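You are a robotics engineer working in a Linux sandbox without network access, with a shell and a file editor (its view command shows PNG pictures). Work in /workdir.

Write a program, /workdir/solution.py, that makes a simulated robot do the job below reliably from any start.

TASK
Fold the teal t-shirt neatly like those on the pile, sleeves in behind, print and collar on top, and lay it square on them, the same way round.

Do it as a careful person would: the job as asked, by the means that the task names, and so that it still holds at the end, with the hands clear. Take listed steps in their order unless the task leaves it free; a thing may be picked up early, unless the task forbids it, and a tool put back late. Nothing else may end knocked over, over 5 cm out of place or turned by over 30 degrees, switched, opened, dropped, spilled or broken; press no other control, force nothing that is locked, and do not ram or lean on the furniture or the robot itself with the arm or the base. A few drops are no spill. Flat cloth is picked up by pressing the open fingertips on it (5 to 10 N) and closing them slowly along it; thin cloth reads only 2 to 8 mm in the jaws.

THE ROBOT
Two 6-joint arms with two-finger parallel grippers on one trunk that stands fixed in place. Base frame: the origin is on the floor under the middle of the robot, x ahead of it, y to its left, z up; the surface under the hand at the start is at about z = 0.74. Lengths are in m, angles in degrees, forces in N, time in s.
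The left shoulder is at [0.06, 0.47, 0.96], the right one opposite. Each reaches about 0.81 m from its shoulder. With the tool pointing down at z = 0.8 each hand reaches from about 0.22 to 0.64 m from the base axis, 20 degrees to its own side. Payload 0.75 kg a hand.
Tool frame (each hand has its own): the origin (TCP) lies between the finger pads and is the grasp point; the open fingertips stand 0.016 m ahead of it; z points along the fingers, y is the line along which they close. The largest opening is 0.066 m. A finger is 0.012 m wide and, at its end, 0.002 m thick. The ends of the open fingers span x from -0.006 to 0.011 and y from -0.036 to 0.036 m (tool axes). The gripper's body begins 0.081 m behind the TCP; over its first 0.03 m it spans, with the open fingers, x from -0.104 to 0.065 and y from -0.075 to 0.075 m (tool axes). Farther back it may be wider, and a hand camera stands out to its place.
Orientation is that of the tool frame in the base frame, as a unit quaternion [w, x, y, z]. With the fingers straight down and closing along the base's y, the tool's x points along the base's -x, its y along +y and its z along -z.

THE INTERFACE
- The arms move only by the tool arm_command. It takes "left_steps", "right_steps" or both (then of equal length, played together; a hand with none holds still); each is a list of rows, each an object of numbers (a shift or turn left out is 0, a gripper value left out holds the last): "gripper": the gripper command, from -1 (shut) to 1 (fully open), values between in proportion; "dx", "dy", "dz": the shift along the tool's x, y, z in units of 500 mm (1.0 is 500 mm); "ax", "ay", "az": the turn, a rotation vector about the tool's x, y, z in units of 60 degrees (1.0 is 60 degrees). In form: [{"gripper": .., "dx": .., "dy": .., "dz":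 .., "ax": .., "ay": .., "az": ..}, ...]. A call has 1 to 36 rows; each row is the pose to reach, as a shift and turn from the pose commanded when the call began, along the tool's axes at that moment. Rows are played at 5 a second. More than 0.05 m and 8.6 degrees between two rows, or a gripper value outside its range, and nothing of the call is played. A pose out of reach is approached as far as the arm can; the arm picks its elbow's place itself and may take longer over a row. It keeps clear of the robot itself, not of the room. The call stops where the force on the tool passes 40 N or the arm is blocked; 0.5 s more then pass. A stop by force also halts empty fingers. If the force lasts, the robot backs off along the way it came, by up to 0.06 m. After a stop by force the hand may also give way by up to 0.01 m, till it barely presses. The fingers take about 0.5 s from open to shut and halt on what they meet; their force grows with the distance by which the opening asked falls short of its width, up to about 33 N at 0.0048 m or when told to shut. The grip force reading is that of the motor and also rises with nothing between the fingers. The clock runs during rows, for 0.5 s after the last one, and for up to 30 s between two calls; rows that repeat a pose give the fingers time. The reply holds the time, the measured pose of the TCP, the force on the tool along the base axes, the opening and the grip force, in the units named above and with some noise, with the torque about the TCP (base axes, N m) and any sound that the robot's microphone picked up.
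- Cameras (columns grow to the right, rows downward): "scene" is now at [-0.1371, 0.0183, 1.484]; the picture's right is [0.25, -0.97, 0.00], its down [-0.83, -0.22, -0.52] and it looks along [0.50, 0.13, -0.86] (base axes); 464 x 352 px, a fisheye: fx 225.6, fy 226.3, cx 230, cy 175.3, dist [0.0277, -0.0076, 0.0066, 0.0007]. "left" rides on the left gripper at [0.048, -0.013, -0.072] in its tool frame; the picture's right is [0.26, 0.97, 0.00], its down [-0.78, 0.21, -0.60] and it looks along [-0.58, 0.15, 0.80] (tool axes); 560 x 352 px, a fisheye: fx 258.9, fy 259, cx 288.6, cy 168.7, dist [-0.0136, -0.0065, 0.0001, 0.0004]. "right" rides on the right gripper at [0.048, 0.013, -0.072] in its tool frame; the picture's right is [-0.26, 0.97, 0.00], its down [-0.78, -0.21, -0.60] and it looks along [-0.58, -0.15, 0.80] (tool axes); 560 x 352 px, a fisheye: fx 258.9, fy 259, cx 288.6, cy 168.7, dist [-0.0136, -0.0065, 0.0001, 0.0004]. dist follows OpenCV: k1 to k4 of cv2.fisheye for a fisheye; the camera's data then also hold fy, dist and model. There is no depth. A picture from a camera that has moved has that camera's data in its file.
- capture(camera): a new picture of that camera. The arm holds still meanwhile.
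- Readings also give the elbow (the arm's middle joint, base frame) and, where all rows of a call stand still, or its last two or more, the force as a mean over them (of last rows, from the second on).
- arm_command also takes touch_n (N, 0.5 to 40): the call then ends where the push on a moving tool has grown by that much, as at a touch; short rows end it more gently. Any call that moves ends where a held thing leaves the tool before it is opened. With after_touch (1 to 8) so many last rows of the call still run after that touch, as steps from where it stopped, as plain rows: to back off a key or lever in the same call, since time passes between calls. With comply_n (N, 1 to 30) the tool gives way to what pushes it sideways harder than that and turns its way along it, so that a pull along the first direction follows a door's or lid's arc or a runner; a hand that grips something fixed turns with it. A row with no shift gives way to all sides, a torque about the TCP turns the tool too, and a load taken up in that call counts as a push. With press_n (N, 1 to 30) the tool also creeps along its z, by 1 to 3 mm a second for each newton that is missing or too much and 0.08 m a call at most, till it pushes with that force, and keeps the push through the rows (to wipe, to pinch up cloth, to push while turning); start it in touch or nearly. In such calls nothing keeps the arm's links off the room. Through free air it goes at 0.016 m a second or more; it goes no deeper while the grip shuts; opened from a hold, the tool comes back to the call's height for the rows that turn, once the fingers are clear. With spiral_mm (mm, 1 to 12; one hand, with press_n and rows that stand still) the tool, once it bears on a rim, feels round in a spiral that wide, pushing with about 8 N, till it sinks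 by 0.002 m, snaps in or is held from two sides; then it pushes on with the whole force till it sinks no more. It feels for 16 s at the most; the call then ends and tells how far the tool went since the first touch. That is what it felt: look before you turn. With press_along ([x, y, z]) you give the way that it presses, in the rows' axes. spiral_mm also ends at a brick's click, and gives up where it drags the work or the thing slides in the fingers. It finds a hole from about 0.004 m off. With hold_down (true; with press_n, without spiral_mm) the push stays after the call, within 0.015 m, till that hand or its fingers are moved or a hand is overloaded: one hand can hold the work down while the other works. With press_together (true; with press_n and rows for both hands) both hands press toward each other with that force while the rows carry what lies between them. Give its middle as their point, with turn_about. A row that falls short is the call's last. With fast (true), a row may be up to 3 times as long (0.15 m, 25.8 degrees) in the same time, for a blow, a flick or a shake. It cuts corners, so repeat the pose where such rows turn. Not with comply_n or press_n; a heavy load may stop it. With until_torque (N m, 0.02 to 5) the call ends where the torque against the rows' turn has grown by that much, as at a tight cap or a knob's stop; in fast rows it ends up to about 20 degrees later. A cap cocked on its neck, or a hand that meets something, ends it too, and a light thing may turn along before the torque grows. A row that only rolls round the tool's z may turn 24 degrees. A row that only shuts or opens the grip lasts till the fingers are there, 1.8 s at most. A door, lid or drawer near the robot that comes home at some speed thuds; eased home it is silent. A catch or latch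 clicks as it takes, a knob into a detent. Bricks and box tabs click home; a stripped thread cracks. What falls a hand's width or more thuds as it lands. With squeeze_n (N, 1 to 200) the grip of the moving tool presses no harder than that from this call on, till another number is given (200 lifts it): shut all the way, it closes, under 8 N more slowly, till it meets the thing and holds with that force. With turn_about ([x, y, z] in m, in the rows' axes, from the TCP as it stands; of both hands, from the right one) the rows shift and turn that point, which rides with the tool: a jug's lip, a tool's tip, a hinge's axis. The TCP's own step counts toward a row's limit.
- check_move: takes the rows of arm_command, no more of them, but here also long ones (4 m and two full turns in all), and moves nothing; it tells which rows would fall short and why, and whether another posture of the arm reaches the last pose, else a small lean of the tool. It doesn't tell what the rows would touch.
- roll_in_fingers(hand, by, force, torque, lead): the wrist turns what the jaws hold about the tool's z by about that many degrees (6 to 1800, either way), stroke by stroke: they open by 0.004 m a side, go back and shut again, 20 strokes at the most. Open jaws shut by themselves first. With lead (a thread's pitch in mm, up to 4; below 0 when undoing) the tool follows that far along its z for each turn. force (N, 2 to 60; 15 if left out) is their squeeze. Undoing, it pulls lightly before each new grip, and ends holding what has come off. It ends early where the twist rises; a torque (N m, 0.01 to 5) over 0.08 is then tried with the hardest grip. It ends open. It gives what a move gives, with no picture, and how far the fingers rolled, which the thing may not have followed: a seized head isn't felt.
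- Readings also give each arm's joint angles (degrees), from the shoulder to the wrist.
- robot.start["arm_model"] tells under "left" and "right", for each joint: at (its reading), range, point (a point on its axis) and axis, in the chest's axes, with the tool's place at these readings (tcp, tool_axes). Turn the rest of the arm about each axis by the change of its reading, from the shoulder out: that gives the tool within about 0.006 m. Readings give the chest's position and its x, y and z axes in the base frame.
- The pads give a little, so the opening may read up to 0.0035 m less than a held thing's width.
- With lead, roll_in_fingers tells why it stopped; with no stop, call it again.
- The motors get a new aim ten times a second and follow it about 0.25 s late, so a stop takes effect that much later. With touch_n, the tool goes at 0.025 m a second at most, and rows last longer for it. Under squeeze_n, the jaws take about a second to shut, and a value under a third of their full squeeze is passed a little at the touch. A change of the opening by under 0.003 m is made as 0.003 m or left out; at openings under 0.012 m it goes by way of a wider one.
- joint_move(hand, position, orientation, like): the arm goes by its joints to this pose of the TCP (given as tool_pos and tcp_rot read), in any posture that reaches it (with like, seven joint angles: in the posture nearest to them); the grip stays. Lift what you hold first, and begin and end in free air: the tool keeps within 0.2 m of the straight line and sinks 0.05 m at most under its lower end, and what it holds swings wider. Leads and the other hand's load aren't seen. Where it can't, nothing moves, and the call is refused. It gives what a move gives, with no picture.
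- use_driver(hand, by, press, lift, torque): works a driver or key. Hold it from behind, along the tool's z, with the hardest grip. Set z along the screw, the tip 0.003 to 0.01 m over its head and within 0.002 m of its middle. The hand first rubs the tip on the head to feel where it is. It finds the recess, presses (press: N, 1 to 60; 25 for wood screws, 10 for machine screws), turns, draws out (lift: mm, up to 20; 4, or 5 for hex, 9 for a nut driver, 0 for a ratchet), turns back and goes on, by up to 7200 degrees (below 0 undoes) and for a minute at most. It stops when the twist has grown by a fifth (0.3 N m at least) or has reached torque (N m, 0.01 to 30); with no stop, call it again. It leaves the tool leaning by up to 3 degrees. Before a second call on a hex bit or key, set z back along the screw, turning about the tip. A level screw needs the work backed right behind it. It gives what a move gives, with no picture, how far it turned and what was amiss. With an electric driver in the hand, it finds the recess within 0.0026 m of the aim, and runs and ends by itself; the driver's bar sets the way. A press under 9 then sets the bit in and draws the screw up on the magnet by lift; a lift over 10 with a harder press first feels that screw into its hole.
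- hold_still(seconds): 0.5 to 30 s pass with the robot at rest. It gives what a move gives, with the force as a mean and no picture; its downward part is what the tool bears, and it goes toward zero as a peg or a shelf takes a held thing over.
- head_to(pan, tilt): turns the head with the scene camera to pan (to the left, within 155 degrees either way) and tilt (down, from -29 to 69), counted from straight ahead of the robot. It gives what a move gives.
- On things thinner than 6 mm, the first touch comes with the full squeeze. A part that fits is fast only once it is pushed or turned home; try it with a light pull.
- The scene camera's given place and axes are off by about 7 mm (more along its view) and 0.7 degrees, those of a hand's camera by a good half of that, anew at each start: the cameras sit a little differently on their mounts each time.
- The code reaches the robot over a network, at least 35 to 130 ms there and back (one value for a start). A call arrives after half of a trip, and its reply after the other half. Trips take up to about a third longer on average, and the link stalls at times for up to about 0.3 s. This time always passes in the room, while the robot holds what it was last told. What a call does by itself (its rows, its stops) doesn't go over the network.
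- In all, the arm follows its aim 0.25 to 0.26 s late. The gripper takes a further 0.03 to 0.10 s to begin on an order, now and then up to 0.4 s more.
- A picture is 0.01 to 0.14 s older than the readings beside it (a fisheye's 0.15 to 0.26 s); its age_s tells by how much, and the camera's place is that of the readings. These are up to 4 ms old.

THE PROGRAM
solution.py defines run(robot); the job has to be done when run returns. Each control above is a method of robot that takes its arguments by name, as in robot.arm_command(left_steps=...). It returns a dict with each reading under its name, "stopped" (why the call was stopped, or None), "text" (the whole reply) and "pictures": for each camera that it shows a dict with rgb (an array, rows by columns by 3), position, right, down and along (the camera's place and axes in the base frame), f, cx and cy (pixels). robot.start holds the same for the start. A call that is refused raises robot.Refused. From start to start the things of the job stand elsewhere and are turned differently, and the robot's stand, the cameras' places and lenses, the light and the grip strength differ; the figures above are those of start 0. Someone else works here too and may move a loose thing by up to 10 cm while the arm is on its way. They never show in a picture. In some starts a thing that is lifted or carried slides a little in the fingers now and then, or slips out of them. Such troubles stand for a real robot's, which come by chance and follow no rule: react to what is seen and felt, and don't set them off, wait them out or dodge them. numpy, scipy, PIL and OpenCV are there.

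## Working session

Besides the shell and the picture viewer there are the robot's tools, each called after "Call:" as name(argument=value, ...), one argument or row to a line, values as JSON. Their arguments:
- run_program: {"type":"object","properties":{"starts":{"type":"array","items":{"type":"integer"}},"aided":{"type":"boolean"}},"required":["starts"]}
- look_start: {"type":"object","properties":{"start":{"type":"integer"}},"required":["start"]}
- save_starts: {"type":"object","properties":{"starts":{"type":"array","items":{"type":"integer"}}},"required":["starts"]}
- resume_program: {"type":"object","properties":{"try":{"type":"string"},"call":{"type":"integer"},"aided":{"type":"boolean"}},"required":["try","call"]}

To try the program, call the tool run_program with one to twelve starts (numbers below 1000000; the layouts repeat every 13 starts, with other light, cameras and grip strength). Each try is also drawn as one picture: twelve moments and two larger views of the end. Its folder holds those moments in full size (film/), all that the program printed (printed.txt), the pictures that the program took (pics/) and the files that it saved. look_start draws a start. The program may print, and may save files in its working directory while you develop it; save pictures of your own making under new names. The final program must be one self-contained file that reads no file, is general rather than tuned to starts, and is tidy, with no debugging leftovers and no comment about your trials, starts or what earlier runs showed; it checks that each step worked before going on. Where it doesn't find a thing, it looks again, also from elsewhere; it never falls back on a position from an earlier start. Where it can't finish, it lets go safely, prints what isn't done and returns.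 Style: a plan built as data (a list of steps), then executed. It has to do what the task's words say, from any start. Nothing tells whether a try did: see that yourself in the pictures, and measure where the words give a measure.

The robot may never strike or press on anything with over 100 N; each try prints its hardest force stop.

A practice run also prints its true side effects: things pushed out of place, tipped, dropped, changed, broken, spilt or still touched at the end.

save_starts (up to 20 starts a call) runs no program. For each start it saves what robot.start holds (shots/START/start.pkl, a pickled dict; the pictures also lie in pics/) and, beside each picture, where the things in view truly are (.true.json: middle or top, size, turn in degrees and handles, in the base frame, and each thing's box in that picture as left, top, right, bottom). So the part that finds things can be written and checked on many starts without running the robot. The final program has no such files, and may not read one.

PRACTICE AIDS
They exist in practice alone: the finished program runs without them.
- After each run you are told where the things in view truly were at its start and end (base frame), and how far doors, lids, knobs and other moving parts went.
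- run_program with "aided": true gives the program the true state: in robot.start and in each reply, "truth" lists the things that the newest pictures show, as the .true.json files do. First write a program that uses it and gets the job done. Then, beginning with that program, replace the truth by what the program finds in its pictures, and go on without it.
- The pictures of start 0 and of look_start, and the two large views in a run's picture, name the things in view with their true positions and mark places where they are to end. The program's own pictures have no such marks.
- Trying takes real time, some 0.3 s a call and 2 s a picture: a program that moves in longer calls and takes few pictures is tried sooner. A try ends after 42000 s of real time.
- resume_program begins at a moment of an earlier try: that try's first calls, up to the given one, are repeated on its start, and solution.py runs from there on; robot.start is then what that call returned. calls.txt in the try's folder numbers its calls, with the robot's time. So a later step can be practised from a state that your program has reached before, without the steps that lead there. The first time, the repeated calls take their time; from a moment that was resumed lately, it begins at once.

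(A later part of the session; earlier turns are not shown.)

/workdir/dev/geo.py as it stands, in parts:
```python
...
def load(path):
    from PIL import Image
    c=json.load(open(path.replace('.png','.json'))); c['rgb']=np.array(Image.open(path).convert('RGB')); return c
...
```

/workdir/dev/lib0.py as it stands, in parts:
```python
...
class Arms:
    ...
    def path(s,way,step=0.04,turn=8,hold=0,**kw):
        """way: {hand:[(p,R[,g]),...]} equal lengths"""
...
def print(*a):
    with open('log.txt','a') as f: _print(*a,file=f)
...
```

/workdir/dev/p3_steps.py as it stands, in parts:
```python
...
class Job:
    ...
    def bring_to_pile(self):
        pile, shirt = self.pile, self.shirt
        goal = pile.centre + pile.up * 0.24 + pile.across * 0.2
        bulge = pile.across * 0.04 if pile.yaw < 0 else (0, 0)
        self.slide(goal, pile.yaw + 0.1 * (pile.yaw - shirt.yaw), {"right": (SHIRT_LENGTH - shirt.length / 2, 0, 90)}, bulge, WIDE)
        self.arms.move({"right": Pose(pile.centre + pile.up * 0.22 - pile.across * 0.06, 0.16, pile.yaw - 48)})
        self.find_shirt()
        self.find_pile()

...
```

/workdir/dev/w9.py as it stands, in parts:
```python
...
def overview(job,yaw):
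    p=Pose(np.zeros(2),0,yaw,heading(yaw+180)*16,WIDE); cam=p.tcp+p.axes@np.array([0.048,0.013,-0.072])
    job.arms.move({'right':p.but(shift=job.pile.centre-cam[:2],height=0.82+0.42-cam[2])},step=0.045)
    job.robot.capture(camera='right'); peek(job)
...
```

```bash
cd /workdir/dev; python3 - <<'E'
import json,numpy as np
for k in range(13):
    tr=json.load(open(f'/workdir/shots/{k}/pics/000_scene.true.json'))['things']
    p=[x for x in tr if x['name'].startswith('folded')]
    s=[x for x in tr if x['name']=='teal t-shirt'][0]
    t=max(p,key=lambda x:x['centre'][2])
    yaw=t['yaw']+90; c=np.array(t['centre'][:2]); u=np.array([np.cos(np.radians(yaw)),np.sin(np.radians(yaw))]); v=np.array([-u[1],u[0]])
    g=c+0.228*u+0.2*v
    print(k,np.round(c,3),round(yaw,1),'goal',np.round(g,3),'dist',round(np.linalg.norm(g-[0.06,-0.47]),3),'shirt',np.round(s['centre'][:2],3), len(p),[x['name'] for x in tr if not x['name'].startswith(('folded','teal'))])
print(tr)
E
```

```text
0 [ 0.344 -0.401] 12.0 goal [ 0.525 -0.158] dist 0.56 shirt [0.423 0.035] 3 []
1 [ 0.348 -0.386] 6.0 goal [ 0.554 -0.163] dist 0.581 shirt [0.453 0.061] 3 []
2 [ 0.357 -0.362] 11.0 goal [ 0.543 -0.122] dist 0.595 shirt [0.423 0.016] 3 []
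3 [ 0.453 -0.484] -22.0 goal [ 0.739 -0.384] dist 0.685 shirt [ 0.474 -0.041] 3 []
4 [ 0.367 -0.467] -12.0 goal [ 0.632 -0.319] dist 0.591 shirt [ 0.495 -0.087] 3 []
5 [ 0.38  -0.409] 30.0 goal [ 0.477 -0.122] dist 0.544 shirt [0.484 0.015] 3 []
6 [ 0.365 -0.437] -20.0 goal [ 0.648 -0.327] dist 0.605 shirt [ 0.426 -0.061] 3 []
7 [ 0.346 -0.446] 18.0 goal [ 0.501 -0.185] dist 0.525 shirt [ 0.441 -0.047] 3 []
8 [ 0.363 -0.419] 19.0 goal [ 0.513 -0.156] dist 0.552 shirt [ 0.433 -0.077] 3 []
9 [ 0.321 -0.411] 4.0 goal [ 0.534 -0.196] dist 0.548 shirt [ 0.433 -0.076] 3 []
10 [ 0.351 -0.337] -24.0 goal [ 0.641 -0.247] dist 0.622 shirt [0.428 0.04 ] 3 []Traceback (most recent call last):
  File "<stdin>", line 6, in <module>
ValueError: max() iterable argument is empty
```

```bash
cd /workdir/dev; sed -i 's/{"right": (SHIRT_LENGTH - shirt.length \/ 2, 0, 90)}/{"right": (SHIRT_LENGTH - shirt.length \/ 2, 0, 0)}/' p3_steps.py; sed -i 's/heading(yaw+180)\*16,WIDE/heading(yaw+180)*12,WIDE/; s/0.82+0.42-cam/0.82+0.38-cam/' w9.py; cat p0_head.py p1_vision.py p2_motion.py p3_steps.py w9.py > ../solution.py; time python3 mock2.py 0 1 2 3 4 5 6 7 8 9 10 11 12
```

```text
0 time 103; 1 time 104; 2 time 104; 3 time 105; 4 time 105; 5 time 107; 6 time 105; 7 time 105; 8 time 103; 9 time 103; 10 time 104; ABORT bring_to_pile a place is out of the right hand's reach
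11 time 76; 12 time 103; 
real	0m7.983s
user	0m7.988s
sys	0m0.200s
```

```bash
cd /workdir/dev; sed -i 's/(SHIRT_LENGTH - shirt.length \/ 2, 0, 0)/(SHIRT_LENGTH - shirt.length \/ 2 - 0.02, 0, 0)/' p3_steps.py; cat p0_head.py p1_vision.py p2_motion.py p3_steps.py w9.py > ../solution.py; time python3 mock2.py 3 11; V=1 python3 mock2.py 2; tail -60 /tmp/log.txt | cut -c1-170; rm /tmp/log.txt
```

```text
3 time 105; 11 time 105; 2 time 104;  t=0.0 l aim=[0.377 0.158] h=0.015 err=[0 0 0] Fz=0.2 w=0.04 r aim=[ 0.396 -0.141] h=0.015 err=[0 0 0] Fz=0.6 w=0.04
 t=0.0 l aim=[0.377 0.158] h=-0.009 err=[0 0 0] Fz=0.2 w=0.04 r aim=[ 0.396 -0.141] h=-0.009 err=[0 0 0] Fz=0.6 w=0.04
 t=0.0 l aim=[0.377 0.158] h=-0.009 err=[0 0 0] Fz=0.2 w=0.004 r aim=[ 0.396 -0.141] h=-0.009 err=[0 0 0] Fz=0.6 w=0.004
 t=0.0 l aim=[0.516 0.168] h=0.167 err=[0 0 0] Fz=0.2 w=0.004 r aim=[ 0.536 -0.136] h=0.167 err=[0 0 0] Fz=0.6 w=0.004
 t=0.0 l aim=[0.317 0.157] h=0.008 err=[0 0 0] Fz=0.2 w=0.004 r aim=[ 0.337 -0.146] h=0.008 err=[0 0 0] Fz=0.6 w=0.004
 t=0.0 l aim=[0.34 0.29] h=0.150 err=[0 0 0] Fz=0.2 w=0.04 r aim=[ 0.4  -0.22] h=0.170 err=[0 0 0] Fz=0.6 w=0.04
== fold_right
 t=0.0 l aim=[0.34 0.29] h=0.150 err=[0 0 0] Fz=0.2 w=0.04
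 t=0.0 l aim=[0.482 0.164] h=0.015 err=[0 0 0] Fz=0.2 w=0.04 r aim=[ 0.483 -0.136] h=0.015 err=[0 0 0] Fz=0.6 w=0.04
 t=0.0 l aim=[0.482 0.164] h=-0.009 err=[0 0 0] Fz=0.2 w=0.04 r aim=[ 0.483 -0.136] h=-0.009 err=[0 0 0] Fz=0.6 w=0.04
 t=0.0 l aim=[0.482 0.164] h=-0.009 err=[0 0 0] Fz=0.2 w=0.004 r aim=[ 0.483 -0.136] h=-0.009 err=[0 0 0] Fz=0.6 w=0.004
 t=0.0 l aim=[0.341 0.163] h=0.167 err=[0 0 0] Fz=0.2 w=0.004 r aim=[ 0.343 -0.141] h=0.167 err=[0 0 0] Fz=0.6 w=0.004
 t=0.0 l aim=[0.521 0.167] h=0.008 err=[0 0 0] Fz=0.2 w=0.004 r aim=[ 0.523 -0.137] h=0.008 err=[0 0 0] Fz=0.6 w=0.004
 t=0.0 l aim=[0.34 0.29] h=0.150 err=[0 0 0] Fz=0.2 w=0.04 r aim=[ 0.4  -0.22] h=0.170 err=[0 0 0] Fz=0.6 w=0.04
== turn_strip
 t=0.0 l aim=[0.34 0.29] h=0.150 err=[0 0 0] Fz=0.2 w=0.04 r aim=[ 0.4  -0.22] h=0.170 err=[0 0 0] Fz=0.6 w=0.04
 t=0.0 l aim=[0.399 0.097] h=0.015 err=[0 0 0] Fz=0.2 w=0.04 r aim=[ 0.487 -0.122] h=0.015 err=[0 0 0] Fz=0.6 w=0.04
 t=0.0 l aim=[0.399 0.097] h=-0.007 err=[0 0 0] Fz=0.2 w=0.04 r aim=[ 0.487 -0.122] h=-0.007 err=[0 0 0] Fz=0.6 w=0.04
 t=0.0 l aim=[0.604 0.055] h=-0.005 err=[0 0 0] Fz=0.2 w=0.04 r aim=[ 0.367 -0.027] h=-0.005 err=[0 0 0] Fz=0.6 w=0.04
 t=0.0 l aim=[0.604 0.055] h=0.060 err=[0 0 0] Fz=0.2 w=0.04 r aim=[ 0.367 -0.027] h=0.060 err=[0 0 0] Fz=0.6 w=0.04
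 t=0.0 l aim=[0.46 0.2 ] h=0.120 err=[0 0 0] Fz=0.2 w=0.04 r aim=[ 0.46 -0.18] h=0.120 err=[0 0 0] Fz=0.6 w=0.04
== fold_half
 t=0.0 l aim=[0.513 0.078] h=0.018 err=[0 0 0] Fz=0.2 w=0.04 r aim=[ 0.508 -0.048] h=0.018 err=[0 0 0] Fz=0.6 w=0.04
 t=0.0 l aim=[0.513 0.078] h=-0.006 err=[0 0 0] Fz=0.2 w=0.04 r aim=[ 0.508 -0.048] h=-0.006 err=[0 0 0] Fz=0.6 w=0.04
 t=0.0 l aim=[0.513 0.078] h=-0.006 err=[0 0 0] Fz=0.2 w=0.004 r aim=[ 0.508 -0.048] h=-0.006 err=[0 0 0] Fz=0.6 w=0.004
 t=0.0 l aim=[0.593 0.078] h=0.170 err=[0 0 0] Fz=0.2 w=0.004 r aim=[ 0.588 -0.053] h=0.170 err=[0 0 0] Fz=0.6 w=0.004
 t=0.0 l aim=[0.267 0.09 ] h=0.014 err=[0 0 0] Fz=0.2 w=0.004 r aim=[ 0.262 -0.042] h=0.014 err=[0 0 0] Fz=0.6 w=0.004
 t=0.0 l aim=[0.34 0.29] h=0.150 err=[0 0 0] Fz=0.2 w=0.04 r aim=[ 0.4  -0.22] h=0.170 err=[0 0 0] Fz=0.6 w=0.04
== bring_to_pile
 t=0.0 r aim=[0.335 0.016] h=0.018 err=[0 0 0] Fz=0.6 w=0.066
 t=0.0 r aim=[0.335 0.016] h=-0.004 err=[0 0 0] Fz=0.6 w=0.066
 t=0.0 r aim=[ 0.537 -0.129] h=-0.002 err=[0 0 0] Fz=0.6 w=0.066
 t=0.0 r aim=[ 0.537 -0.129] h=0.060 err=[0 0 0] Fz=0.6 w=0.066
 t=0.0 r aim=[ 0.587 -0.384] h=0.160 err=[0 0 0] Fz=0.6 w=0.04
== drag_on_pile
 t=0.0 r aim=[ 0.487 -0.22 ] h=0.018 err=[0 0 0] Fz=0.6 w=0.06
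 t=0.0 r aim=[ 0.487 -0.22 ] h=-0.006 err=[0 0 0] Fz=0.6 w=0.06
 t=0.0 r aim=[ 0.487 -0.22 ] h=-0.006 err=[0 0 0] Fz=0.6 w=0.004
 t=0.0 r aim=[ 0.487 -0.22 ] h=0.140 err=[0 0 0] Fz=0.6 w=0.004
 t=0.0 r aim=[ 0.334 -0.412] h=0.140 err=[0 0 0] Fz=0.6 w=0.004
TRUTH [[0.241, 0.195, 0.742], [0.198, -0.103, 0.742], [0.49, -0.226, 0.743], [0.556, 0.23, 0.743]] [0.601, -0.01, 0.742] top 0.749
TOP [ 0.357 -0.362  0.791 11.   ] [ 0.357 -0.353  0.77  13.   ] [ 0.353 -0.361  0.75  10.   ]
 t=0.0 r aim=[ 0.291 -0.468] h=0.075 err=[0 0 0] Fz=0.6 w=0.004
TRUTH [[0.241, 0.195, 0.742], [0.198, -0.103, 0.742], [0.49, -0.226, 0.743], [0.556, 0.23, 0.743]] [0.601, -0.01, 0.742] top 0.749
TOP [ 0.357 -0.362  0.791 11.   ] [ 0.357 -0.353  0.77  13.   ] [ 0.353 -0.361  0.75  10.   ]
 t=0.0 r aim=[ 0.291 -0.468] h=0.150 err=[0 0 0] Fz=0.6 w=0.03
== <lambda>
 t=0.0 r aim=[ 0.388 -0.374] h=0.362 err=[0 0 0] Fz=0.6 w=0.066
TOP [ 0.357 -0.362  0.791 11.   ] [ 0.357 -0.353  0.77  13.   ] [ 0.353 -0.361  0.75  10.   ]
TRUTH [[0.241, 0.195, 0.742], [0.198, -0.103, 0.742], [0.49, -0.226, 0.743], [0.556, 0.23, 0.743]] [0.601, -0.01, 0.742] top 0.749
TOP [ 0.357 -0.362  0.791 11.   ] [ 0.357 -0.353  0.77  13.   ] [ 0.353 -0.361  0.75  10.   ]
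== square_pile
 t=0.0 r aim=[ 0.284 -0.485] h=0.047 err=[0 0 0] Fz=0.6 w=0.066
 t=0.0 r aim=[ 0.309 -0.448] h=0.047 err=[0 0 0] Fz=0.6 w=0.066
 t=0.0 r aim=[ 0.295 -0.469] h=0.150 err=[0 0 0] Fz=0.6 w=0.066
== <lambda>
 t=0.0 r aim=[ 0.388 -0.374] h=0.362 err=[0 0 0] Fz=0.6 w=0.066
TOP [ 0.357 -0.362  0.791 11.   ] [ 0.357 -0.353  0.77  13.   ] [ 0.353 -0.361  0.75  10.   ]
TRUTH [[0.241, 0.195, 0.742], [0.198, -0.103, 0.742], [0.49, -0.226, 0.743], [0.556, 0.23, 0.743]] [0.601, -0.01, 0.742] top 0.749
TOP [ 0.357 -0.362  0.791 11.   ] [ 0.357 -0.353  0.77  13.   ] [ 0.353 -0.361  0.75  10.   ]
real	0m2.356s
user	0m2.447s
sys	0m0.092s
```

Call:
run_program(
  starts=[26,27,28,29,30,31,32,34,35,36,37,38],
  aided=true,
)

```text
start 26: the program ran to its end; ended at 127 s after 69 calls; force stops 0; side effects: none; picture: runs/009_start26/film.png
truly, at the start (base frame, m): teal t-shirt middle [0.423, 0.035, 0.742], its own corners (two of the hem, then the upper outer ends) [[0.192, 0.142, 0.742], [0.252, -0.153, 0.742], [0.567, -0.171, 0.743], [0.476, 0.281, 0.743]], the middle of its top edge [0.599, 0.071, 0.742], 100% lying open; folded teal t-shirt middle [0.344, -0.401, 0.791], turned -78.0 degrees; folded teal t-shirt middle [0.343, -0.392, 0.77], turned -76.0 degrees; folded teal t-shirt middle [0.34, -0.399, 0.75], turned -79.0 degrees
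truly, at the end (base frame, m): teal t-shirt middle [0.316, -0.362, 0.809], its own corners (two of the hem, then the upper outer ends) [[0.306, -0.269, 0.742], [0.376, -0.355, 0.802], [0.373, -0.341, 0.804], [0.37, -0.306, 0.804]], the middle of its top edge [0.426, -0.307, 0.808], 36% lying open; folded teal t-shirt middle [0.34, -0.388, 0.791], turned -75.0 degrees; folded teal t-shirt middle [0.341, -0.392, 0.75], turned -81.0 degrees

start 27: the program ran to its end; ended at 122 s after 63 calls; force stops 0; side effects: none; picture: runs/009_start27/film.png
truly, at the start (base frame, m): teal t-shirt middle [0.453, 0.061, 0.742], its own corners (two of the hem, then the upper outer ends) [[0.244, 0.206, 0.742], [0.252, -0.095, 0.742], [0.56, -0.166, 0.743], [0.547, 0.294, 0.743]], the middle of its top edge [0.633, 0.066, 0.742], 100% lying open; folded teal t-shirt middle [0.348, -0.386, 0.791], turned -84.0 degrees; folded teal t-shirt middle [0.348, -0.378, 0.77], turned -83.0 degrees; folded teal t-shirt middle [0.343, -0.385, 0.75], turned -86.0 degrees
truly, at the end (base frame, m): teal t-shirt middle [0.54, -0.173, 0.752], its own corners (two of the hem, then the upper outer ends) [[0.61, -0.083, 0.746], [0.6, -0.228, 0.741], [0.62, -0.187, 0.741], [0.583, -0.162, 0.745]], the middle of its top edge [0.646, -0.168, 0.742], 34% lying open; folded teal t-shirt middle [0.345, -0.381, 0.77], turned -83.0 degrees; folded teal t-shirt middle [0.342, -0.392, 0.791], turned -84.0 degrees; folded teal t-shirt middle [0.342, -0.386, 0.75], turned -86.0 degrees; ink tub middle [0.77, -0.58, 0.796], turned -78.0 degrees
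ABORT drag_on_pile the fingers do not catch the cloth

start 28: the program ran to its end; ended at 126 s after 69 calls; force stops 0; side effects: none; picture: runs/009_start28/film.png
truly, at the start (base frame, m): teal t-shirt middle [0.423, 0.016, 0.742], its own corners (two of the hem, then the upper outer ends) [[0.241, 0.195, 0.742], [0.198, -0.103, 0.742], [0.49, -0.226, 0.743], [0.555, 0.23, 0.743]], the middle of its top edge [0.601, -0.009, 0.742], 100% lying open; folded teal t-shirt middle [0.357, -0.362, 0.791], turned -79.0 degrees; folded teal t-shirt middle [0.357, -0.353, 0.77], turned -77.0 degrees; folded teal t-shirt middle [0.353, -0.361, 0.75], turned -80.0 degrees
truly, at the end (base frame, m): teal t-shirt middle [0.349, -0.354, 0.811], its own corners (two of the hem, then the upper outer ends) [[0.406, -0.237, 0.794], [0.454, -0.358, 0.81], [0.398, -0.329, 0.806], [0.409, -0.288, 0.808]], the middle of its top edge [0.435, -0.355, 0.811], 32% lying open; folded teal t-shirt middle [0.36, -0.355, 0.791], turned -78.0 degrees; folded teal t-shirt middle [0.357, -0.353, 0.77], turned -77.0 degrees; folded teal t-shirt middle [0.353, -0.36, 0.75], turned -80.0 degrees

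start 29: the program ran to its end; ended at 125 s after 69 calls; force stops 0; side effects: none; picture: runs/009_start29/film.png
truly, at the start (base frame, m): teal t-shirt middle [0.474, -0.041, 0.742], its own corners (two of the hem, then the upper outer ends) [[0.275, 0.117, 0.742], [0.263, -0.184, 0.742], [0.566, -0.275, 0.743], [0.583, 0.185, 0.743]], the middle of its top edge [0.654, -0.048, 0.742], 100% lying open; folded teal t-shirt middle [0.453, -0.484, 0.791], turned -112.0 degrees; folded teal t-shirt middle [0.453, -0.48, 0.77], turned -111.0 degrees; folded teal t-shirt middle [0.445, -0.484, 0.75], turned -114.0 degrees
truly, at the end (base frame, m): teal t-shirt middle [0.463, -0.493, 0.813], its own corners (two of the hem, then the upper outer ends) [[0.563, -0.481, 0.811], [0.479, -0.549, 0.824], [0.51, -0.508, 0.816], [0.501, -0.485, 0.806]], the middle of its top edge [0.533, -0.566, 0.805], 31% lying open; folded teal t-shirt middle [0.463, -0.485, 0.791], turned -118.0 degrees; folded teal t-shirt middle [0.453, -0.48, 0.77], turned -111.0 degrees; folded teal t-shirt middle [0.445, -0.484, 0.75], turned -114.0 degrees

start 30: the program ran to its end; ended at 133 s after 69 calls; force stops 0; side effects: none; picture: runs/009_start30/film.png
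truly, at the start (base frame, m): teal t-shirt middle [0.495, -0.087, 0.742], its own corners (two of the hem, then the upper outer ends) [[0.26, 0.01, 0.742], [0.332, -0.282, 0.742], [0.648, -0.286, 0.743], [0.538, 0.161, 0.743]], the middle of its top edge [0.67, -0.044, 0.742], 100% lying open; folded teal t-shirt middle [0.367, -0.467, 0.791], turned -102.0 degrees; folded teal t-shirt middle [0.367, -0.462, 0.77], turned -101.0 degrees; folded teal t-shirt middle [0.36, -0.467, 0.75], turned -104.0 degrees
truly, at the end (base frame, m): teal t-shirt middle [0.357, -0.46, 0.812], its own corners (two of the hem, then the upper outer ends) [[0.416, -0.403, 0.808], [0.431, -0.506, 0.806], [0.395, -0.431, 0.806], [0.399, -0.402, 0.828]], the middle of its top edge [0.471, -0.492, 0.803], 34% lying open; folded teal t-shirt middle [0.367, -0.462, 0.77], turned -101.0 degrees; folded teal t-shirt middle [0.36, -0.467, 0.75], turned -104.0 degrees

start 31: the program ran to its end; ended at 123 s after 63 calls; force stops 0; side effects: sample pile was pushed out of place; sample pile was pushed out of place; picture: runs/009_start31/film.png
truly, at the start (base frame, m): teal t-shirt middle [0.484, 0.015, 0.742], its own corners (two of the hem, then the upper outer ends) [[0.344, 0.227, 0.742], [0.24, -0.056, 0.743], [0.5, -0.236, 0.743], [0.658, 0.197, 0.743]], the middle of its top edge [0.654, -0.047, 0.742], 100% lying open; folded teal t-shirt middle [0.38, -0.409, 0.791], turned -60.0 degrees; folded teal t-shirt middle [0.376, -0.408, 0.77], turned -59.0 degrees; folded teal t-shirt middle [0.375, -0.414, 0.75], turned -61.0 degrees
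truly, at the end (base frame, m): teal t-shirt middle [0.643, -0.482, 0.752], its own corners (two of the hem, then the upper outer ends) [[0.71, -0.502, 0.745], [0.611, -0.535, 0.745], [0.702, -0.523, 0.741], [0.685, -0.509, 0.752]], the middle of its top edge [0.686, -0.597, 0.742], 35% lying open; folded teal t-shirt middle [0.349, -0.367, 0.791], turned -77.0 degrees; folded teal t-shirt middle [0.294, -0.402, 0.75], turned -47.0 degrees; folded teal t-shirt middle [0.29, -0.39, 0.77], turned -44.0 degrees; ink tub middle [0.82, -0.63, 0.796], turned -78.0 degrees
ABORT drag_on_pile the fingers do not catch the cloth

start 32: the program ran to its end; ended at 125 s after 63 calls; force stops 0; side effects: none; picture: runs/009_start32/film.png
truly, at the start (base frame, m): teal t-shirt middle [0.426, -0.061, 0.742], its own corners (two of the hem, then the upper outer ends) [[0.225, 0.095, 0.742], [0.216, -0.206, 0.742], [0.52, -0.294, 0.743], [0.534, 0.166, 0.743]], the middle of its top edge [0.606, -0.067, 0.742], 100% lying open; folded teal t-shirt middle [0.365, -0.437, 0.791], turned -110.0 degrees; folded teal t-shirt middle [0.365, -0.433, 0.77], turned -109.0 degrees; folded teal t-shirt middle [0.357, -0.437, 0.75], turned -111.0 degrees
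truly, at the end (base frame, m): teal t-shirt middle [0.638, -0.318, 0.752], its own corners (two of the hem, then the upper outer ends) [[0.738, -0.27, 0.745], [0.669, -0.41, 0.741], [0.704, -0.367, 0.741], [0.678, -0.317, 0.745]], the middle of its top edge [0.73, -0.358, 0.742], 34% lying open; folded teal t-shirt middle [0.354, -0.437, 0.77], turned -108.0 degrees; folded teal t-shirt middle [0.349, -0.443, 0.791], turned -110.0 degrees; folded teal t-shirt middle [0.349, -0.44, 0.75], turned -111.0 degrees; ink tub middle [0.77, -0.68, 0.796], turned -78.0 degrees
ABORT drag_on_pile the fingers do not catch the cloth

start 34: the program ran to its end; ended at 134 s after 69 calls; force stops 0; side effects: none; picture: runs/009_start34/film.png
truly, at the start (base frame, m): teal t-shirt middle [0.433, -0.077, 0.742], its own corners (two of the hem, then the upper outer ends) [[0.211, 0.048, 0.742], [0.247, -0.251, 0.742], [0.561, -0.293, 0.743], [0.505, 0.164, 0.743]], the middle of its top edge [0.612, -0.055, 0.742], 100% lying open; folded teal t-shirt middle [0.363, -0.419, 0.791], turned -71.0 degrees; folded teal t-shirt middle [0.361, -0.41, 0.77], turned -70.0 degrees; folded teal t-shirt middle [0.358, -0.418, 0.75], turned -72.0 degrees
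truly, at the end (base frame, m): teal t-shirt middle [0.345, -0.432, 0.811], its own corners (two of the hem, then the upper outer ends) [[0.375, -0.334, 0.811], [0.419, -0.434, 0.808], [0.391, -0.393, 0.807], [0.384, -0.369, 0.807]], the middle of its top edge [0.447, -0.402, 0.803], 35% lying open; folded teal t-shirt middle [0.355, -0.427, 0.791], turned -73.0 degrees; folded teal t-shirt middle [0.361, -0.41, 0.77], turned -70.0 degrees; folded teal t-shirt middle [0.358, -0.418, 0.75], turned -72.0 degrees

start 35: the program ran to its end; ended at 121 s after 64 calls; force stops 0; side effects: none; picture: runs/009_start35/film.png
truly, at the start (base frame, m): teal t-shirt middle [0.433, -0.076, 0.742], its own corners (two of the hem, then the upper outer ends) [[0.212, 0.051, 0.742], [0.246, -0.249, 0.742], [0.559, -0.293, 0.743], [0.507, 0.165, 0.743]], the middle of its top edge [0.612, -0.055, 0.742], 100% lying open; folded teal t-shirt middle [0.321, -0.411, 0.791], turned -86.0 degrees; folded teal t-shirt middle [0.321, -0.403, 0.77], turned -84.0 degrees; folded teal t-shirt middle [0.316, -0.411, 0.75], turned -87.0 degrees
truly, at the end (base frame, m): teal t-shirt middle [0.288, -0.44, 0.807], its own corners (two of the hem, then the upper outer ends) [[0.314, -0.307, 0.787], [0.324, -0.497, 0.807], [0.333, -0.452, 0.803], [0.372, -0.326, 0.788]], the middle of its top edge [0.42, -0.459, 0.792], 39% lying open; folded teal t-shirt middle [0.308, -0.424, 0.791], turned -89.0 degrees; folded teal t-shirt middle [0.321, -0.403, 0.77], turned -85.0 degrees; folded teal t-shirt middle [0.316, -0.411, 0.75], turned -87.0 degrees
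ABORT square_pile ed as far as the arm can: row 9 (row 9: the arm would meet the robot's body; short by 0.019 m and 0.0 degrees)

start 36: the program ran to its end; ended at 120 s after 66 calls; force stops 0; side effects: sample tee is still touched; picture: runs/009_start36/film.png
truly, at the start (base frame, m): teal t-shirt middle [0.428, 0.04, 0.742], its own corners (two of the hem, then the upper outer ends) [[0.189, 0.127, 0.742], [0.275, -0.162, 0.742], [0.591, -0.152, 0.743], [0.46, 0.29, 0.743]], the middle of its top edge [0.601, 0.092, 0.742], 100% lying open; folded teal t-shirt middle [0.351, -0.337, 0.791], turned -114.0 degrees; folded teal t-shirt middle [0.35, -0.333, 0.77], turned -113.0 degrees; folded teal t-shirt middle [0.342, -0.337, 0.75], turned -116.0 degrees
truly, at the end (base frame, m): teal t-shirt middle [0.328, -0.341, 0.812], its own corners (two of the hem, then the upper outer ends) [[0.429, -0.286, 0.809], [0.397, -0.431, 0.802], [0.363, -0.395, 0.813], [0.426, -0.329, 0.804]], the middle of its top edge [0.403, -0.408, 0.809], 36% lying open; folded teal t-shirt middle [0.335, -0.342, 0.791], turned -117.0 degrees; folded teal t-shirt middle [0.35, -0.333, 0.77], turned -113.0 degrees; folded teal t-shirt middle [0.342, -0.337, 0.75], turned -116.0 degrees
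ABORT drag_on_pile ed as far as the arm can: row 5 (row 5: the arm would meet the robot's body; short by 0.007 m and 0.0 degrees)

start 37: the program ran to its end; ended at 130 s after 69 calls; force stops 0; side effects: none; picture: runs/009_start37/film.png
truly, at the start (base frame, m): teal t-shirt middle [0.502, -0.089, 0.742], its own corners (two of the hem, then the upper outer ends) [[0.292, 0.056, 0.742], [0.301, -0.245, 0.742], [0.61, -0.316, 0.743], [0.596, 0.144, 0.743]], the middle of its top edge [0.682, -0.084, 0.742], 100% lying open; folded teal t-shirt middle [0.517, -0.494, 0.791], turned -90.0 degrees; folded teal t-shirt middle [0.518, -0.489, 0.77], turned -89.0 degrees; folded teal t-shirt middle [0.513, -0.496, 0.75], turned -92.0 degrees
truly, at the end (base frame, m): teal t-shirt middle [0.495, -0.529, 0.803], its own corners (two of the hem, then the upper outer ends) [[0.55, -0.439, 0.805], [0.551, -0.579, 0.791], [0.543, -0.504, 0.809], [0.559, -0.487, 0.802]], the middle of its top edge [0.613, -0.563, 0.801], 33% lying open; folded teal t-shirt middle [0.524, -0.488, 0.791], turned -89.0 degrees; folded teal t-shirt middle [0.518, -0.489, 0.77], turned -89.0 degrees; folded teal t-shirt middle [0.513, -0.496, 0.75], turned -92.0 degrees

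start 38: the program ran to its end; ended at 130 s after 69 calls; force stops 0; side effects: none; picture: runs/009_start38/film.png
truly, at the start (base frame, m): teal t-shirt middle [0.401, 0.07, 0.742], its own corners (two of the hem, then the upper outer ends) [[0.198, 0.224, 0.742], [0.194, -0.077, 0.742], [0.498, -0.162, 0.743], [0.505, 0.298, 0.743]], the middle of its top edge [0.581, 0.067, 0.742], 100% lying open; folded teal t-shirt middle [0.337, -0.327, 0.791], turned -72.0 degrees; folded teal t-shirt middle [0.335, -0.318, 0.77], turned -71.0 degrees; folded teal t-shirt middle [0.332, -0.326, 0.75], turned -73.0 degrees
truly, at the end (base frame, m): teal t-shirt middle [0.312, -0.307, 0.812], its own corners (two of the hem, then the upper outer ends) [[0.35, -0.209, 0.806], [0.403, -0.306, 0.814], [0.346, -0.26, 0.812], [0.353, -0.265, 0.809]], the middle of its top edge [0.413, -0.282, 0.803], 33% lying open; folded teal t-shirt middle [0.334, -0.318, 0.791], turned -70.0 degrees; folded teal t-shirt middle [0.332, -0.325, 0.75], turned -73.0 degrees
```

```bash
cd /workdir; for s in 27 31 32; do echo "=== $s"; grep -v "^ t=" runs/009_start$s/log.txt | grep -v "^TOP\|^TRUTH" | cut -c1-200 | head -30; done; ls runs/009_start27 runs/009_start27/pics; cat dev/tops.py dev/fin.py
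```

```text
=== 27
variant 1 {'rise': 0.15, 'flip': 0.15, 'ahead': 0.08, 'descent': 0.09, 'v': 0.063} {'height': 0.12, 'opening': 0.06, 'inside': 0.015, 'overshoot': 0.02, 'push_height': 0.028, 'push': 0.004}
== survey
shirt xy=(0.455,0.072) yaw=1.7 l=0.300 r=0.300 fl=0.000 fr=0.000 len=0.385 [0.9916 0.    ]
offset [0.0143 0.0115]
PILE 0.348 -0.386 6.0
shirt xy=(0.447,0.061) yaw=1.4 l=0.300 r=0.300 fl=0.000 fr=0.000 len=0.385 [0.9891 0.    ]
pile xy=(0.336,-0.392) yaw=4.3 l=0.085 r=0.085 fl=0.000 fr=0.000 len=0.180 [9.522e-01 2.000e-04]
== turn_shirt
shirt xy=(0.456,0.017) yaw=89.2 l=0.300 r=0.300 fl=0.000 fr=0.000 len=0.385 [0.9888 0.    ]
== fold_left
shirt xy=(0.382,0.020) yaw=92.5 l=0.062 r=0.300 fl=0.005 fr=0.000 len=0.385 [0.9858 0.    ]
== fold_right
shirt xy=(0.428,0.024) yaw=91.0 l=0.087 r=0.087 fl=0.013 fr=0.013 len=0.385 [0.9635 0.    ]
== turn_strip
shirt xy=(0.525,0.014) yaw=3.6 l=0.084 r=0.084 fl=-0.018 fr=-0.018 len=0.385 [0.9824 0.    ]
== fold_half
shirt xy=(0.351,-0.003) yaw=7.4 l=0.104 r=0.104 fl=0.000 fr=0.000 len=0.197 [9.297e-01 2.000e-04]
== bring_to_pile
shirt xy=(0.547,-0.171) yaw=5.6 l=0.103 r=0.103 fl=0.000 fr=0.000 len=0.197 [9.263e-01 3.000e-04]
pile xy=(0.336,-0.392) yaw=4.9 l=0.085 r=0.085 fl=0.000 fr=0.000 len=0.180 [9.548e-01 2.000e-04]
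== drag_on_pile
Traceback (most recent call last):
  File "solution.py", line 637, in run
    note('==',f.__name__); f()
                           ~^^
  File "solution.py", line 567, in drag_on_pile
    held = self.pinch({"right": grip})["right"]
           ~~~~~~~~~~^^^^^^^^^^^^^^^^^
  File "solution.py", line 464, in pinch
    raise Trouble("the fingers do not catch the cloth")
=== 31
variant 5 {'rise': 0.15, 'flip': 0.15, 'ahead': 0.08, 'descent': 0.09, 'v': 0.063} {'height': 0.14, 'opening': 0.06, 'inside': 0.015, 'overshoot': 0.01, 'push_height': 0.047, 'push': 0.0}
== survey
shirt xy=(0.484,0.023) yaw=-21.0 l=0.300 r=0.300 fl=0.000 fr=0.000 len=0.385 [0.977 0.   ]
offset [0.0114 0.0042]
PILE 0.38 -0.409 30.0
shirt xy=(0.470,0.020) yaw=-21.1 l=0.300 r=0.300 fl=0.000 fr=0.000 len=0.385 [0.9716 0.    ]
pile xy=(0.366,-0.396) yaw=-61.7 l=0.085 r=0.085 fl=0.000 fr=0.000 len=0.180 [0.8732 0.0012]
== turn_shirt
shirt xy=(0.464,0.031) yaw=91.6 l=0.300 r=0.300 fl=0.000 fr=0.000 len=0.385 [0.9574 0.    ]
== fold_left
shirt xy=(0.385,0.034) yaw=91.4 l=0.060 r=0.300 fl=-0.010 fr=0.000 len=0.385 [0.9669 0.    ]
== fold_right
shirt xy=(0.434,0.034) yaw=90.0 l=0.082 r=0.082 fl=-0.001 fr=-0.001 len=0.385 [9.59e-01 1.00e-04]
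== turn_strip
shirt xy=(0.502,0.015) yaw=1.6 l=0.079 r=0.079 fl=-0.011 fr=-0.011 len=0.385 [9.434e-01 7.000e-04]
== fold_half
shirt xy=(0.357,0.010) yaw=2.4 l=0.090 r=0.090 fl=0.000 fr=0.000 len=0.195 [0.9806 0.    ]
== bring_to_pile
shirt xy=(0.621,-0.491) yaw=-68.5 l=0.106 r=0.106 fl=0.000 fr=0.000 len=0.204 [0.8516 0.002 ]
pile xy=(0.367,-0.396) yaw=-61.1 l=0.085 r=0.085 fl=0.000 fr=0.000 len=0.180 [0.8809 0.0011]
== drag_on_pile
Traceback (most recent call last):
  File "solution.py", line 637, in run
    note('==',f.__name__); f()
                           ~^^
  File "solution.py", line 567, in drag_on_pile
    held = self.pinch({"right": grip})["right"]
           ~~~~~~~~~~^^^^^^^^^^^^^^^^^
  File "solution.py", line 464, in pinch
    raise Trouble("the fingers do not catch the cloth")
=== 32
variant 6 {'rise': 0.16, 'flip': 0.16, 'ahead': 0.08, 'descent': 0.11, 'v': 0.063} {'height': 0.1, 'opening': 0.06, 'inside': 0.015, 'overshoot': 0.02, 'push_height': 0.015, 'push': 0.0}
== survey
shirt xy=(0.417,-0.044) yaw=-1.1 l=0.300 r=0.300 fl=0.000 fr=0.000 len=0.385 [0.9894 0.    ]
offset [0.0037 0.0175]
PILE 0.365 -0.437 -20.0
shirt xy=(0.415,-0.062) yaw=-1.8 l=0.300 r=0.300 fl=0.000 fr=0.000 len=0.385 [0.9889 0.    ]
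pile xy=(0.351,-0.439) yaw=-19.0 l=0.085 r=0.085 fl=0.000 fr=0.000 len=0.180 [9.451e-01 1.000e-04]
== turn_shirt
shirt xy=(0.463,0.025) yaw=92.5 l=0.300 r=0.300 fl=0.000 fr=0.000 len=0.385 [0.986 0.   ]
== fold_left
shirt xy=(0.384,0.026) yaw=91.7 l=0.088 r=0.300 fl=-0.000 fr=0.000 len=0.385 [0.8878 0.0035]
== fold_right
shirt xy=(0.427,0.029) yaw=90.5 l=0.084 r=0.084 fl=0.001 fr=0.001 len=0.385 [0.9694 0.    ]
== turn_strip
shirt xy=(0.521,0.014) yaw=0.2 l=0.081 r=0.081 fl=0.002 fr=0.002 len=0.385 [9.594e-01 2.000e-04]
== fold_half
shirt xy=(0.343,0.006) yaw=6.8 l=0.100 r=0.100 fl=0.000 fr=0.000 len=0.200 [9.046e-01 6.000e-04]
== bring_to_pile
shirt xy=(0.622,-0.325) yaw=-18.4 l=0.108 r=0.108 fl=0.000 fr=0.000 len=0.198 [0.8276 0.0019]
pile xy=(0.351,-0.439) yaw=-19.3 l=0.085 r=0.085 fl=0.000 fr=0.000 len=0.180 [9.513e-01 1.000e-04]
== drag_on_pile
Traceback (most recent call last):
  File "solution.py", line 637, in run
    note('==',f.__name__); f()
                           ~^^
  File "solution.py", line 567, in drag_on_pile
    held = self.pinch({"right": grip})["right"]
           ~~~~~~~~~~^^^^^^^^^^^^^^^^^
  File "solution.py", line 464, in pinch
    raise Trouble("the fingers do not catch the cloth")
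runs/009_start27:
calls.txt
caps.jsonl
film
film.png
log.txt
pics
printed.txt
solution.py

runs/009_start27/pics:
000_left.json
000_left.png
000_right.json
000_right.png
000_scene.json
000_scene.png
002_scene.json
002_scene.png
003_scene.json
003_scene.png
005_scene.json
005_scene.png
008_scene.json
008_scene.png
016_scene.json
016_scene.png
027_scene.json
027_scene.png
037_scene.json
037_scene.png
046_scene.json
046_scene.png
055_scene.json
055_scene.png
062_scene.json
062_scene.png
import sys,glob,os
from geo import *
# usage: tops.py runprefix cols res [names]  -> rectified scene pictures
runs=sorted(glob.glob(f'/workdir/runs/{sys.argv[1]}*')); cols=int(sys.argv[2]); res=float(sys.argv[3])
xr=tuple(map(float,os.environ.get('XR','0.15,0.72').split(','))); yr=tuple(map(float,os.environ.get('YR','-0.28,0.34').split(','))); z=float(os.environ.get('Z',0.745))
ims=[]
for r in runs:
    fs=sorted(glob.glob(r+'/pics/*_scene.png'))
    if len(sys.argv)>4: fs=[fs[int(i)] for i in sys.argv[4:] if -len(fs)<=int(i)<len(fs)]
    for f in fs:
        im=top(load(f),z,xr,yr,res)
        im=np.clip(im.astype(float)*float(os.environ.get('G',1.25)),0,255).astype(np.uint8)
        for x in np.arange(0,1,0.1):
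            for y in np.arange(-0.7,0.6,0.1): cv2.circle(im,(int((yr[1]-y)/res),int((xr[1]-x)/res)),1,(255,0,0),-1)
        cv2.putText(im,os.path.basename(r)+' '+os.path.basename(f)[:3],(3,14),0,0.5,(255,255,0)); ims.append(im)
while len(ims)%cols: ims.append(ims[0]*0)
save('/workdir/dev/t.png',np.vstack([np.hstack(ims[i:i+cols]) for i in range(0,len(ims),cols)]))
import sys,glob,os,re
from geo import *
# fin.py RUNPREFIX cols cam:idx ... : pictures rectified about the pile, in the pile's axes
runs=sorted(glob.glob(f'/workdir/runs/{sys.argv[1]}*'),key=lambda r:int(r.split('start')[1])); cols=int(sys.argv[2]); ims=[]
res=float(os.environ.get('RES',0.0012)); h=float(os.environ.get('H',0.16)); z=float(os.environ.get('Z',0.815))
for r in runs:
    m=re.findall(r'PILE (\S+) (\S+) (\S+)',open(r+'/log.txt').read())
    if not m: continue
    x,y,a=map(float,m[-1]); a=np.radians(a); u=np.array([np.cos(a),np.sin(a),0]); v=np.array([-u[1],u[0],0])
    for spec in sys.argv[3:]:
        cam,i=spec.split(':'); f=sorted(glob.glob(f'{r}/pics/*_{cam}.png'))[int(i)]; c=load(f)
        g=np.arange(h,-h,-res); P=np.array([x,y,z])+g[:,None,None]*u+g[None,:,None]*v
        uv=project(c,P).astype(np.float32); im=cv2.remap(c['rgb'],uv[...,0],uv[...,1],cv2.INTER_CUBIC)
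        im=np.clip(im*(200/np.percentile(im,97)),0,255).astype(np.uint8)
        for su in (-1,1):
            for sv in (-1,1): cv2.drawMarker(im,(int((h-sv*0.09)/res),int((h-su*0.1)/res)),(255,0,0),cv2.MARKER_CROSS,8)
        cv2.putText(im,os.path.basename(r)[9:],(3,14),0,0.5,(255,255,0)); ims.append(im)
while len(ims)%cols: ims.append(ims[0]*0)
save('/workdir/dev/t.png',np.vstack([np.hstack(ims[i:i+cols]) for i in range(0,len(ims),cols)]))
```

```bash
cd /workdir/dev; RES=0.0011 python3 - <<'E'
import sys,glob,os,re,json
from geo import *
runs=sorted(glob.glob('/workdir/runs/009*'))
for r in runs: print(os.path.basename(r),[os.path.basename(f)[:5] for f in sorted(glob.glob(r+'/pics/*.png'))][9:])
E
XR=0.2,0.52 YR=-0.16,0.18 python3 tops.py 009 4 0.001 9; cp t.png t2.png; XR=0.28,0.76 YR=-0.14,0.16 python3 tops.py 009 6 0.0013 8
```

```text
009_start26 ['037_s', '046_s', '055_s', '062_s', '069_s', '071_s', '074_r', '075_s', '081_r', '082_s']
009_start27 ['037_s', '046_s', '055_s', '062_s']
009_start28 ['037_s', '046_s', '055_s', '062_s', '069_s', '071_s', '074_r', '075_s', '081_r', '082_s']
009_start29 ['037_s', '046_s', '055_s', '062_s', '069_s', '071_s', '074_r', '075_s', '081_r', '082_s']
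009_start30 ['037_s', '046_s', '056_s', '063_s', '070_s', '072_s', '075_r', '076_s', '082_r', '083_s']
009_start31 ['037_s', '046_s', '056_s', '063_s']
009_start32 ['038_s', '047_s', '056_s', '063_s']
009_start34 ['037_s', '046_s', '056_s', '063_s', '070_s', '072_s', '075_r', '076_s', '082_r', '083_s']
009_start35 ['037_s', '046_s', '055_s', '062_s', '069_s', '071_s', '074_r', '075_s']
009_start36 ['037_s', '046_s', '055_s', '062_s', '079_s']
009_start37 ['038_s', '047_s', '056_s', '063_s', '070_s', '072_s', '075_r', '076_s', '082_r', '083_s']
009_start38 ['038_s', '047_s', '057_s', '064_s', '071_s', '073_s', '076_r', '077_s', '083_r', '084_s']
```

View /workdir/dev/t2.png

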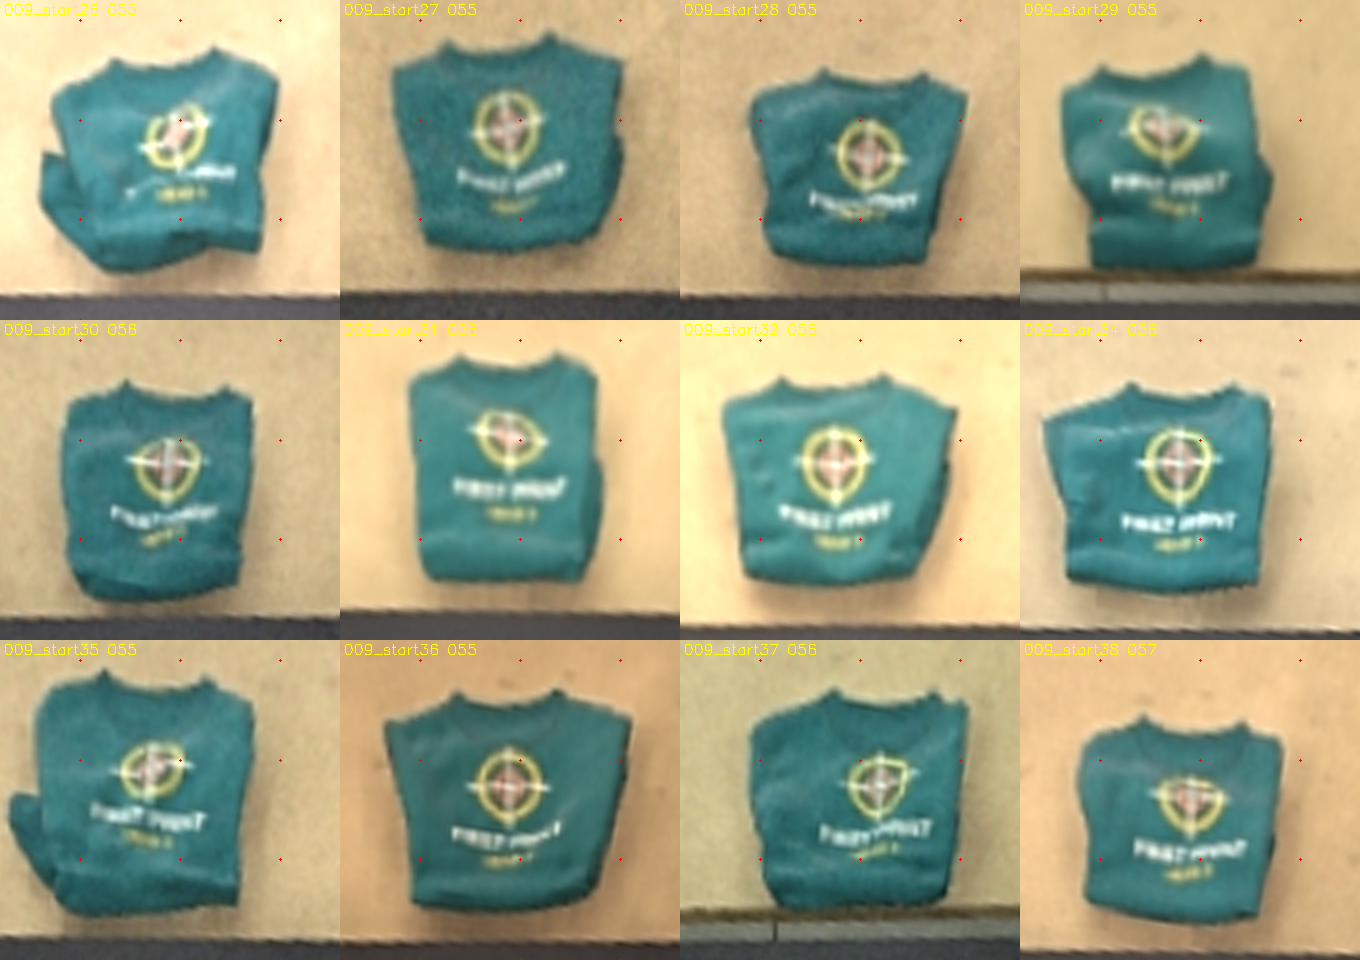

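View /workdir/dev/t.png

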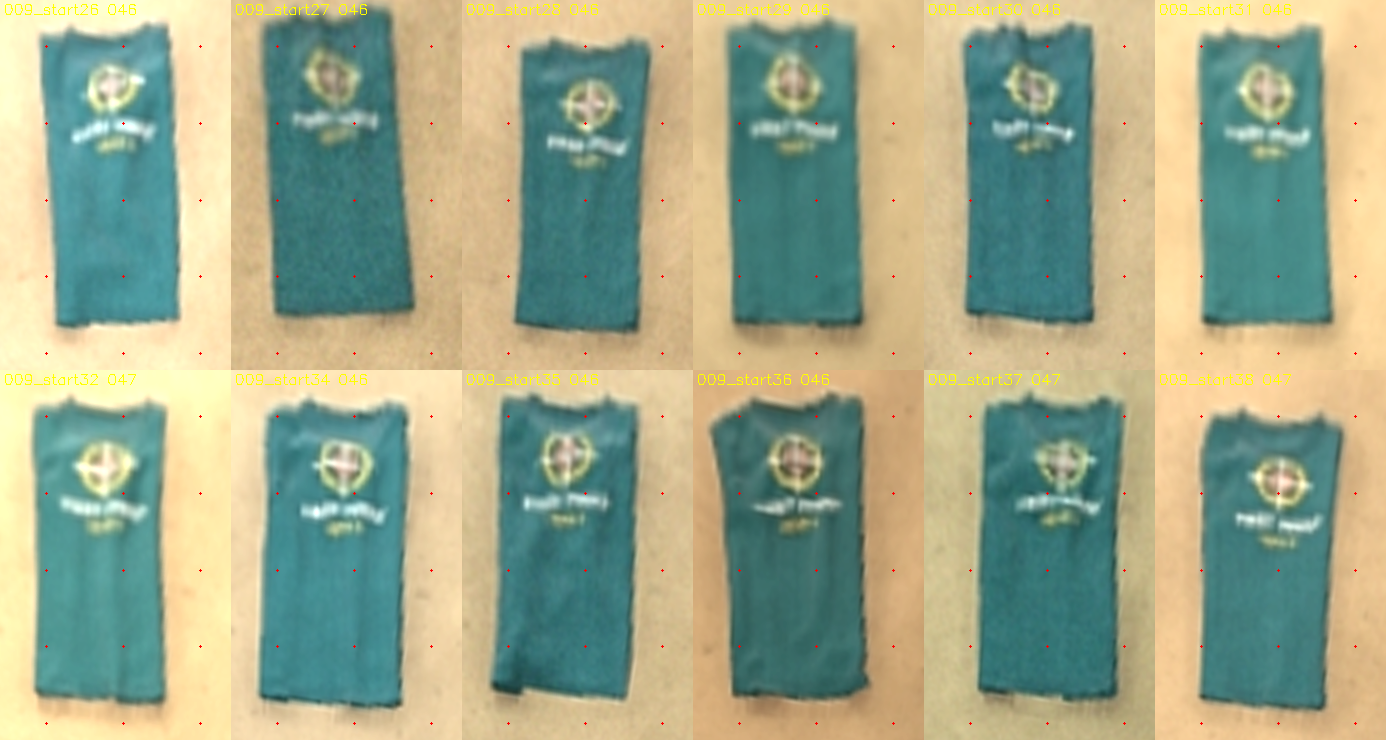

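```bash
cd /workdir/dev; sed -i 's/cam,i=spec.split(.:.); f=sorted(glob.glob(f.{r}\/pics\/\*_{cam}.png.))\[int(i)\]; c=load(f)/cam,i=spec.split(":"); fs=sorted(glob.glob(f"{r}\/pics\/*_{cam}.png"))\n        if int(i)>=len(fs): continue\n        c=load(fs[int(i)])/' fin.py; RES=0.0012 H=0.17 python3 fin.py 009 4 right:1 right:2; for s in 26 28 29 30 34 35 36 37 38; do echo "== $s $(grep variant ../runs/009_start$s/log.txt | sed 's/.*} {//' | tr -d "'")"; grep "^TOP" ../runs/009_start$s/log.txt | cut -c5-35 | sed -n '1p;10,$p' | uniq | tr '\n' ' '; echo; done; grep -n "capture" ../runs/009_start34/calls.txt | cut -c1-80
```

```text
== 26 height: 0.1, opening: 0.06, inside: 0.015, overshoot: 0.02, push_height: 0.015, push: 0.0}
[ 0.344 -0.401  0.791 12.   ] [ [ 0.335 -0.416  0.791 14.   ] [ [ 0.329 -0.428  0.791 15.   ] [ [ 0.34  -0.388  0.791 15.   ] [ 
== 28 height: 0.14, opening: 0.06, inside: 0.015, overshoot: 0.01, push_height: 0.047, push: 0.0}
[ 0.357 -0.362  0.791 11.   ] [ [ 0.36  -0.355  0.791 12.   ] [ 
== 29 height: 0.1, opening: 0.06, inside: 0.015, overshoot: 0.02, push_height: 0.015, push: 0.0}
[  0.453  -0.484   0.791 -22.   [  0.435  -0.488   0.791 -25.   [  0.463  -0.485   0.791 -28.   
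== 30 height: 0.12, opening: 0.06, inside: 0.015, overshoot: 0.02, push_height: 0.028, push: 0.004}
[  0.367  -0.467   0.791 -12.   [  0.352  -0.475   0.791 -14.   [  0.367  -0.462   0.77  -11.   
== 34 height: 0.14, opening: 0.06, inside: 0.015, overshoot: 0.01, push_height: 0.047, push: 0.0}
[ 0.363 -0.419  0.791 19.   ] [ [ 0.353 -0.435  0.791 17.   ] [ [ 0.355 -0.427  0.791 17.   ] [ 
== 35 height: 0.1, opening: 0.06, inside: 0.015, overshoot: 0.02, push_height: 0.015, push: 0.0}
[ 0.321 -0.411  0.791  4.   ] [ [ 0.308 -0.424  0.791  1.   ] [ 
== 36 height: 0.12, opening: 0.06, inside: 0.015, overshoot: 0.02, push_height: 0.028, push: 0.004}
[  0.351  -0.337   0.791 -24.   [  0.335  -0.342   0.791 -27.   
== 37 height: 0.14, opening: 0.06, inside: 0.015, overshoot: 0.01, push_height: 0.047, push: 0.0}
[ 0.517 -0.494  0.791  0.   ] [ [ 0.524 -0.488  0.791  1.   ] [ 
== 38 height: 0.1, opening: 0.06, inside: 0.015, overshoot: 0.02, push_height: 0.015, push: 0.0}
[ 0.337 -0.327  0.791 18.   ] [ [ 0.321 -0.348  0.791 18.   ] [ [ 0.334 -0.318  0.791 20.   ] [ 
2:2 1.4 s capture
3:3 1.8 s capture
5:5 4.3 s capture
8:8 7.8 s capture
15:15 21.1 s capture
23:23 40.9 s capture
31:31 59.8 s capture
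38:38 74.7 s capture
45:45 98.3 s capture
51:51 108.9 s capture
57:57 119.4 s capture
59:59 121.2 s capture
62:62 125.2 s capture
63:63 125.4 s capture
68:68 133.7 s capture
69:69 133.9 s capture
```

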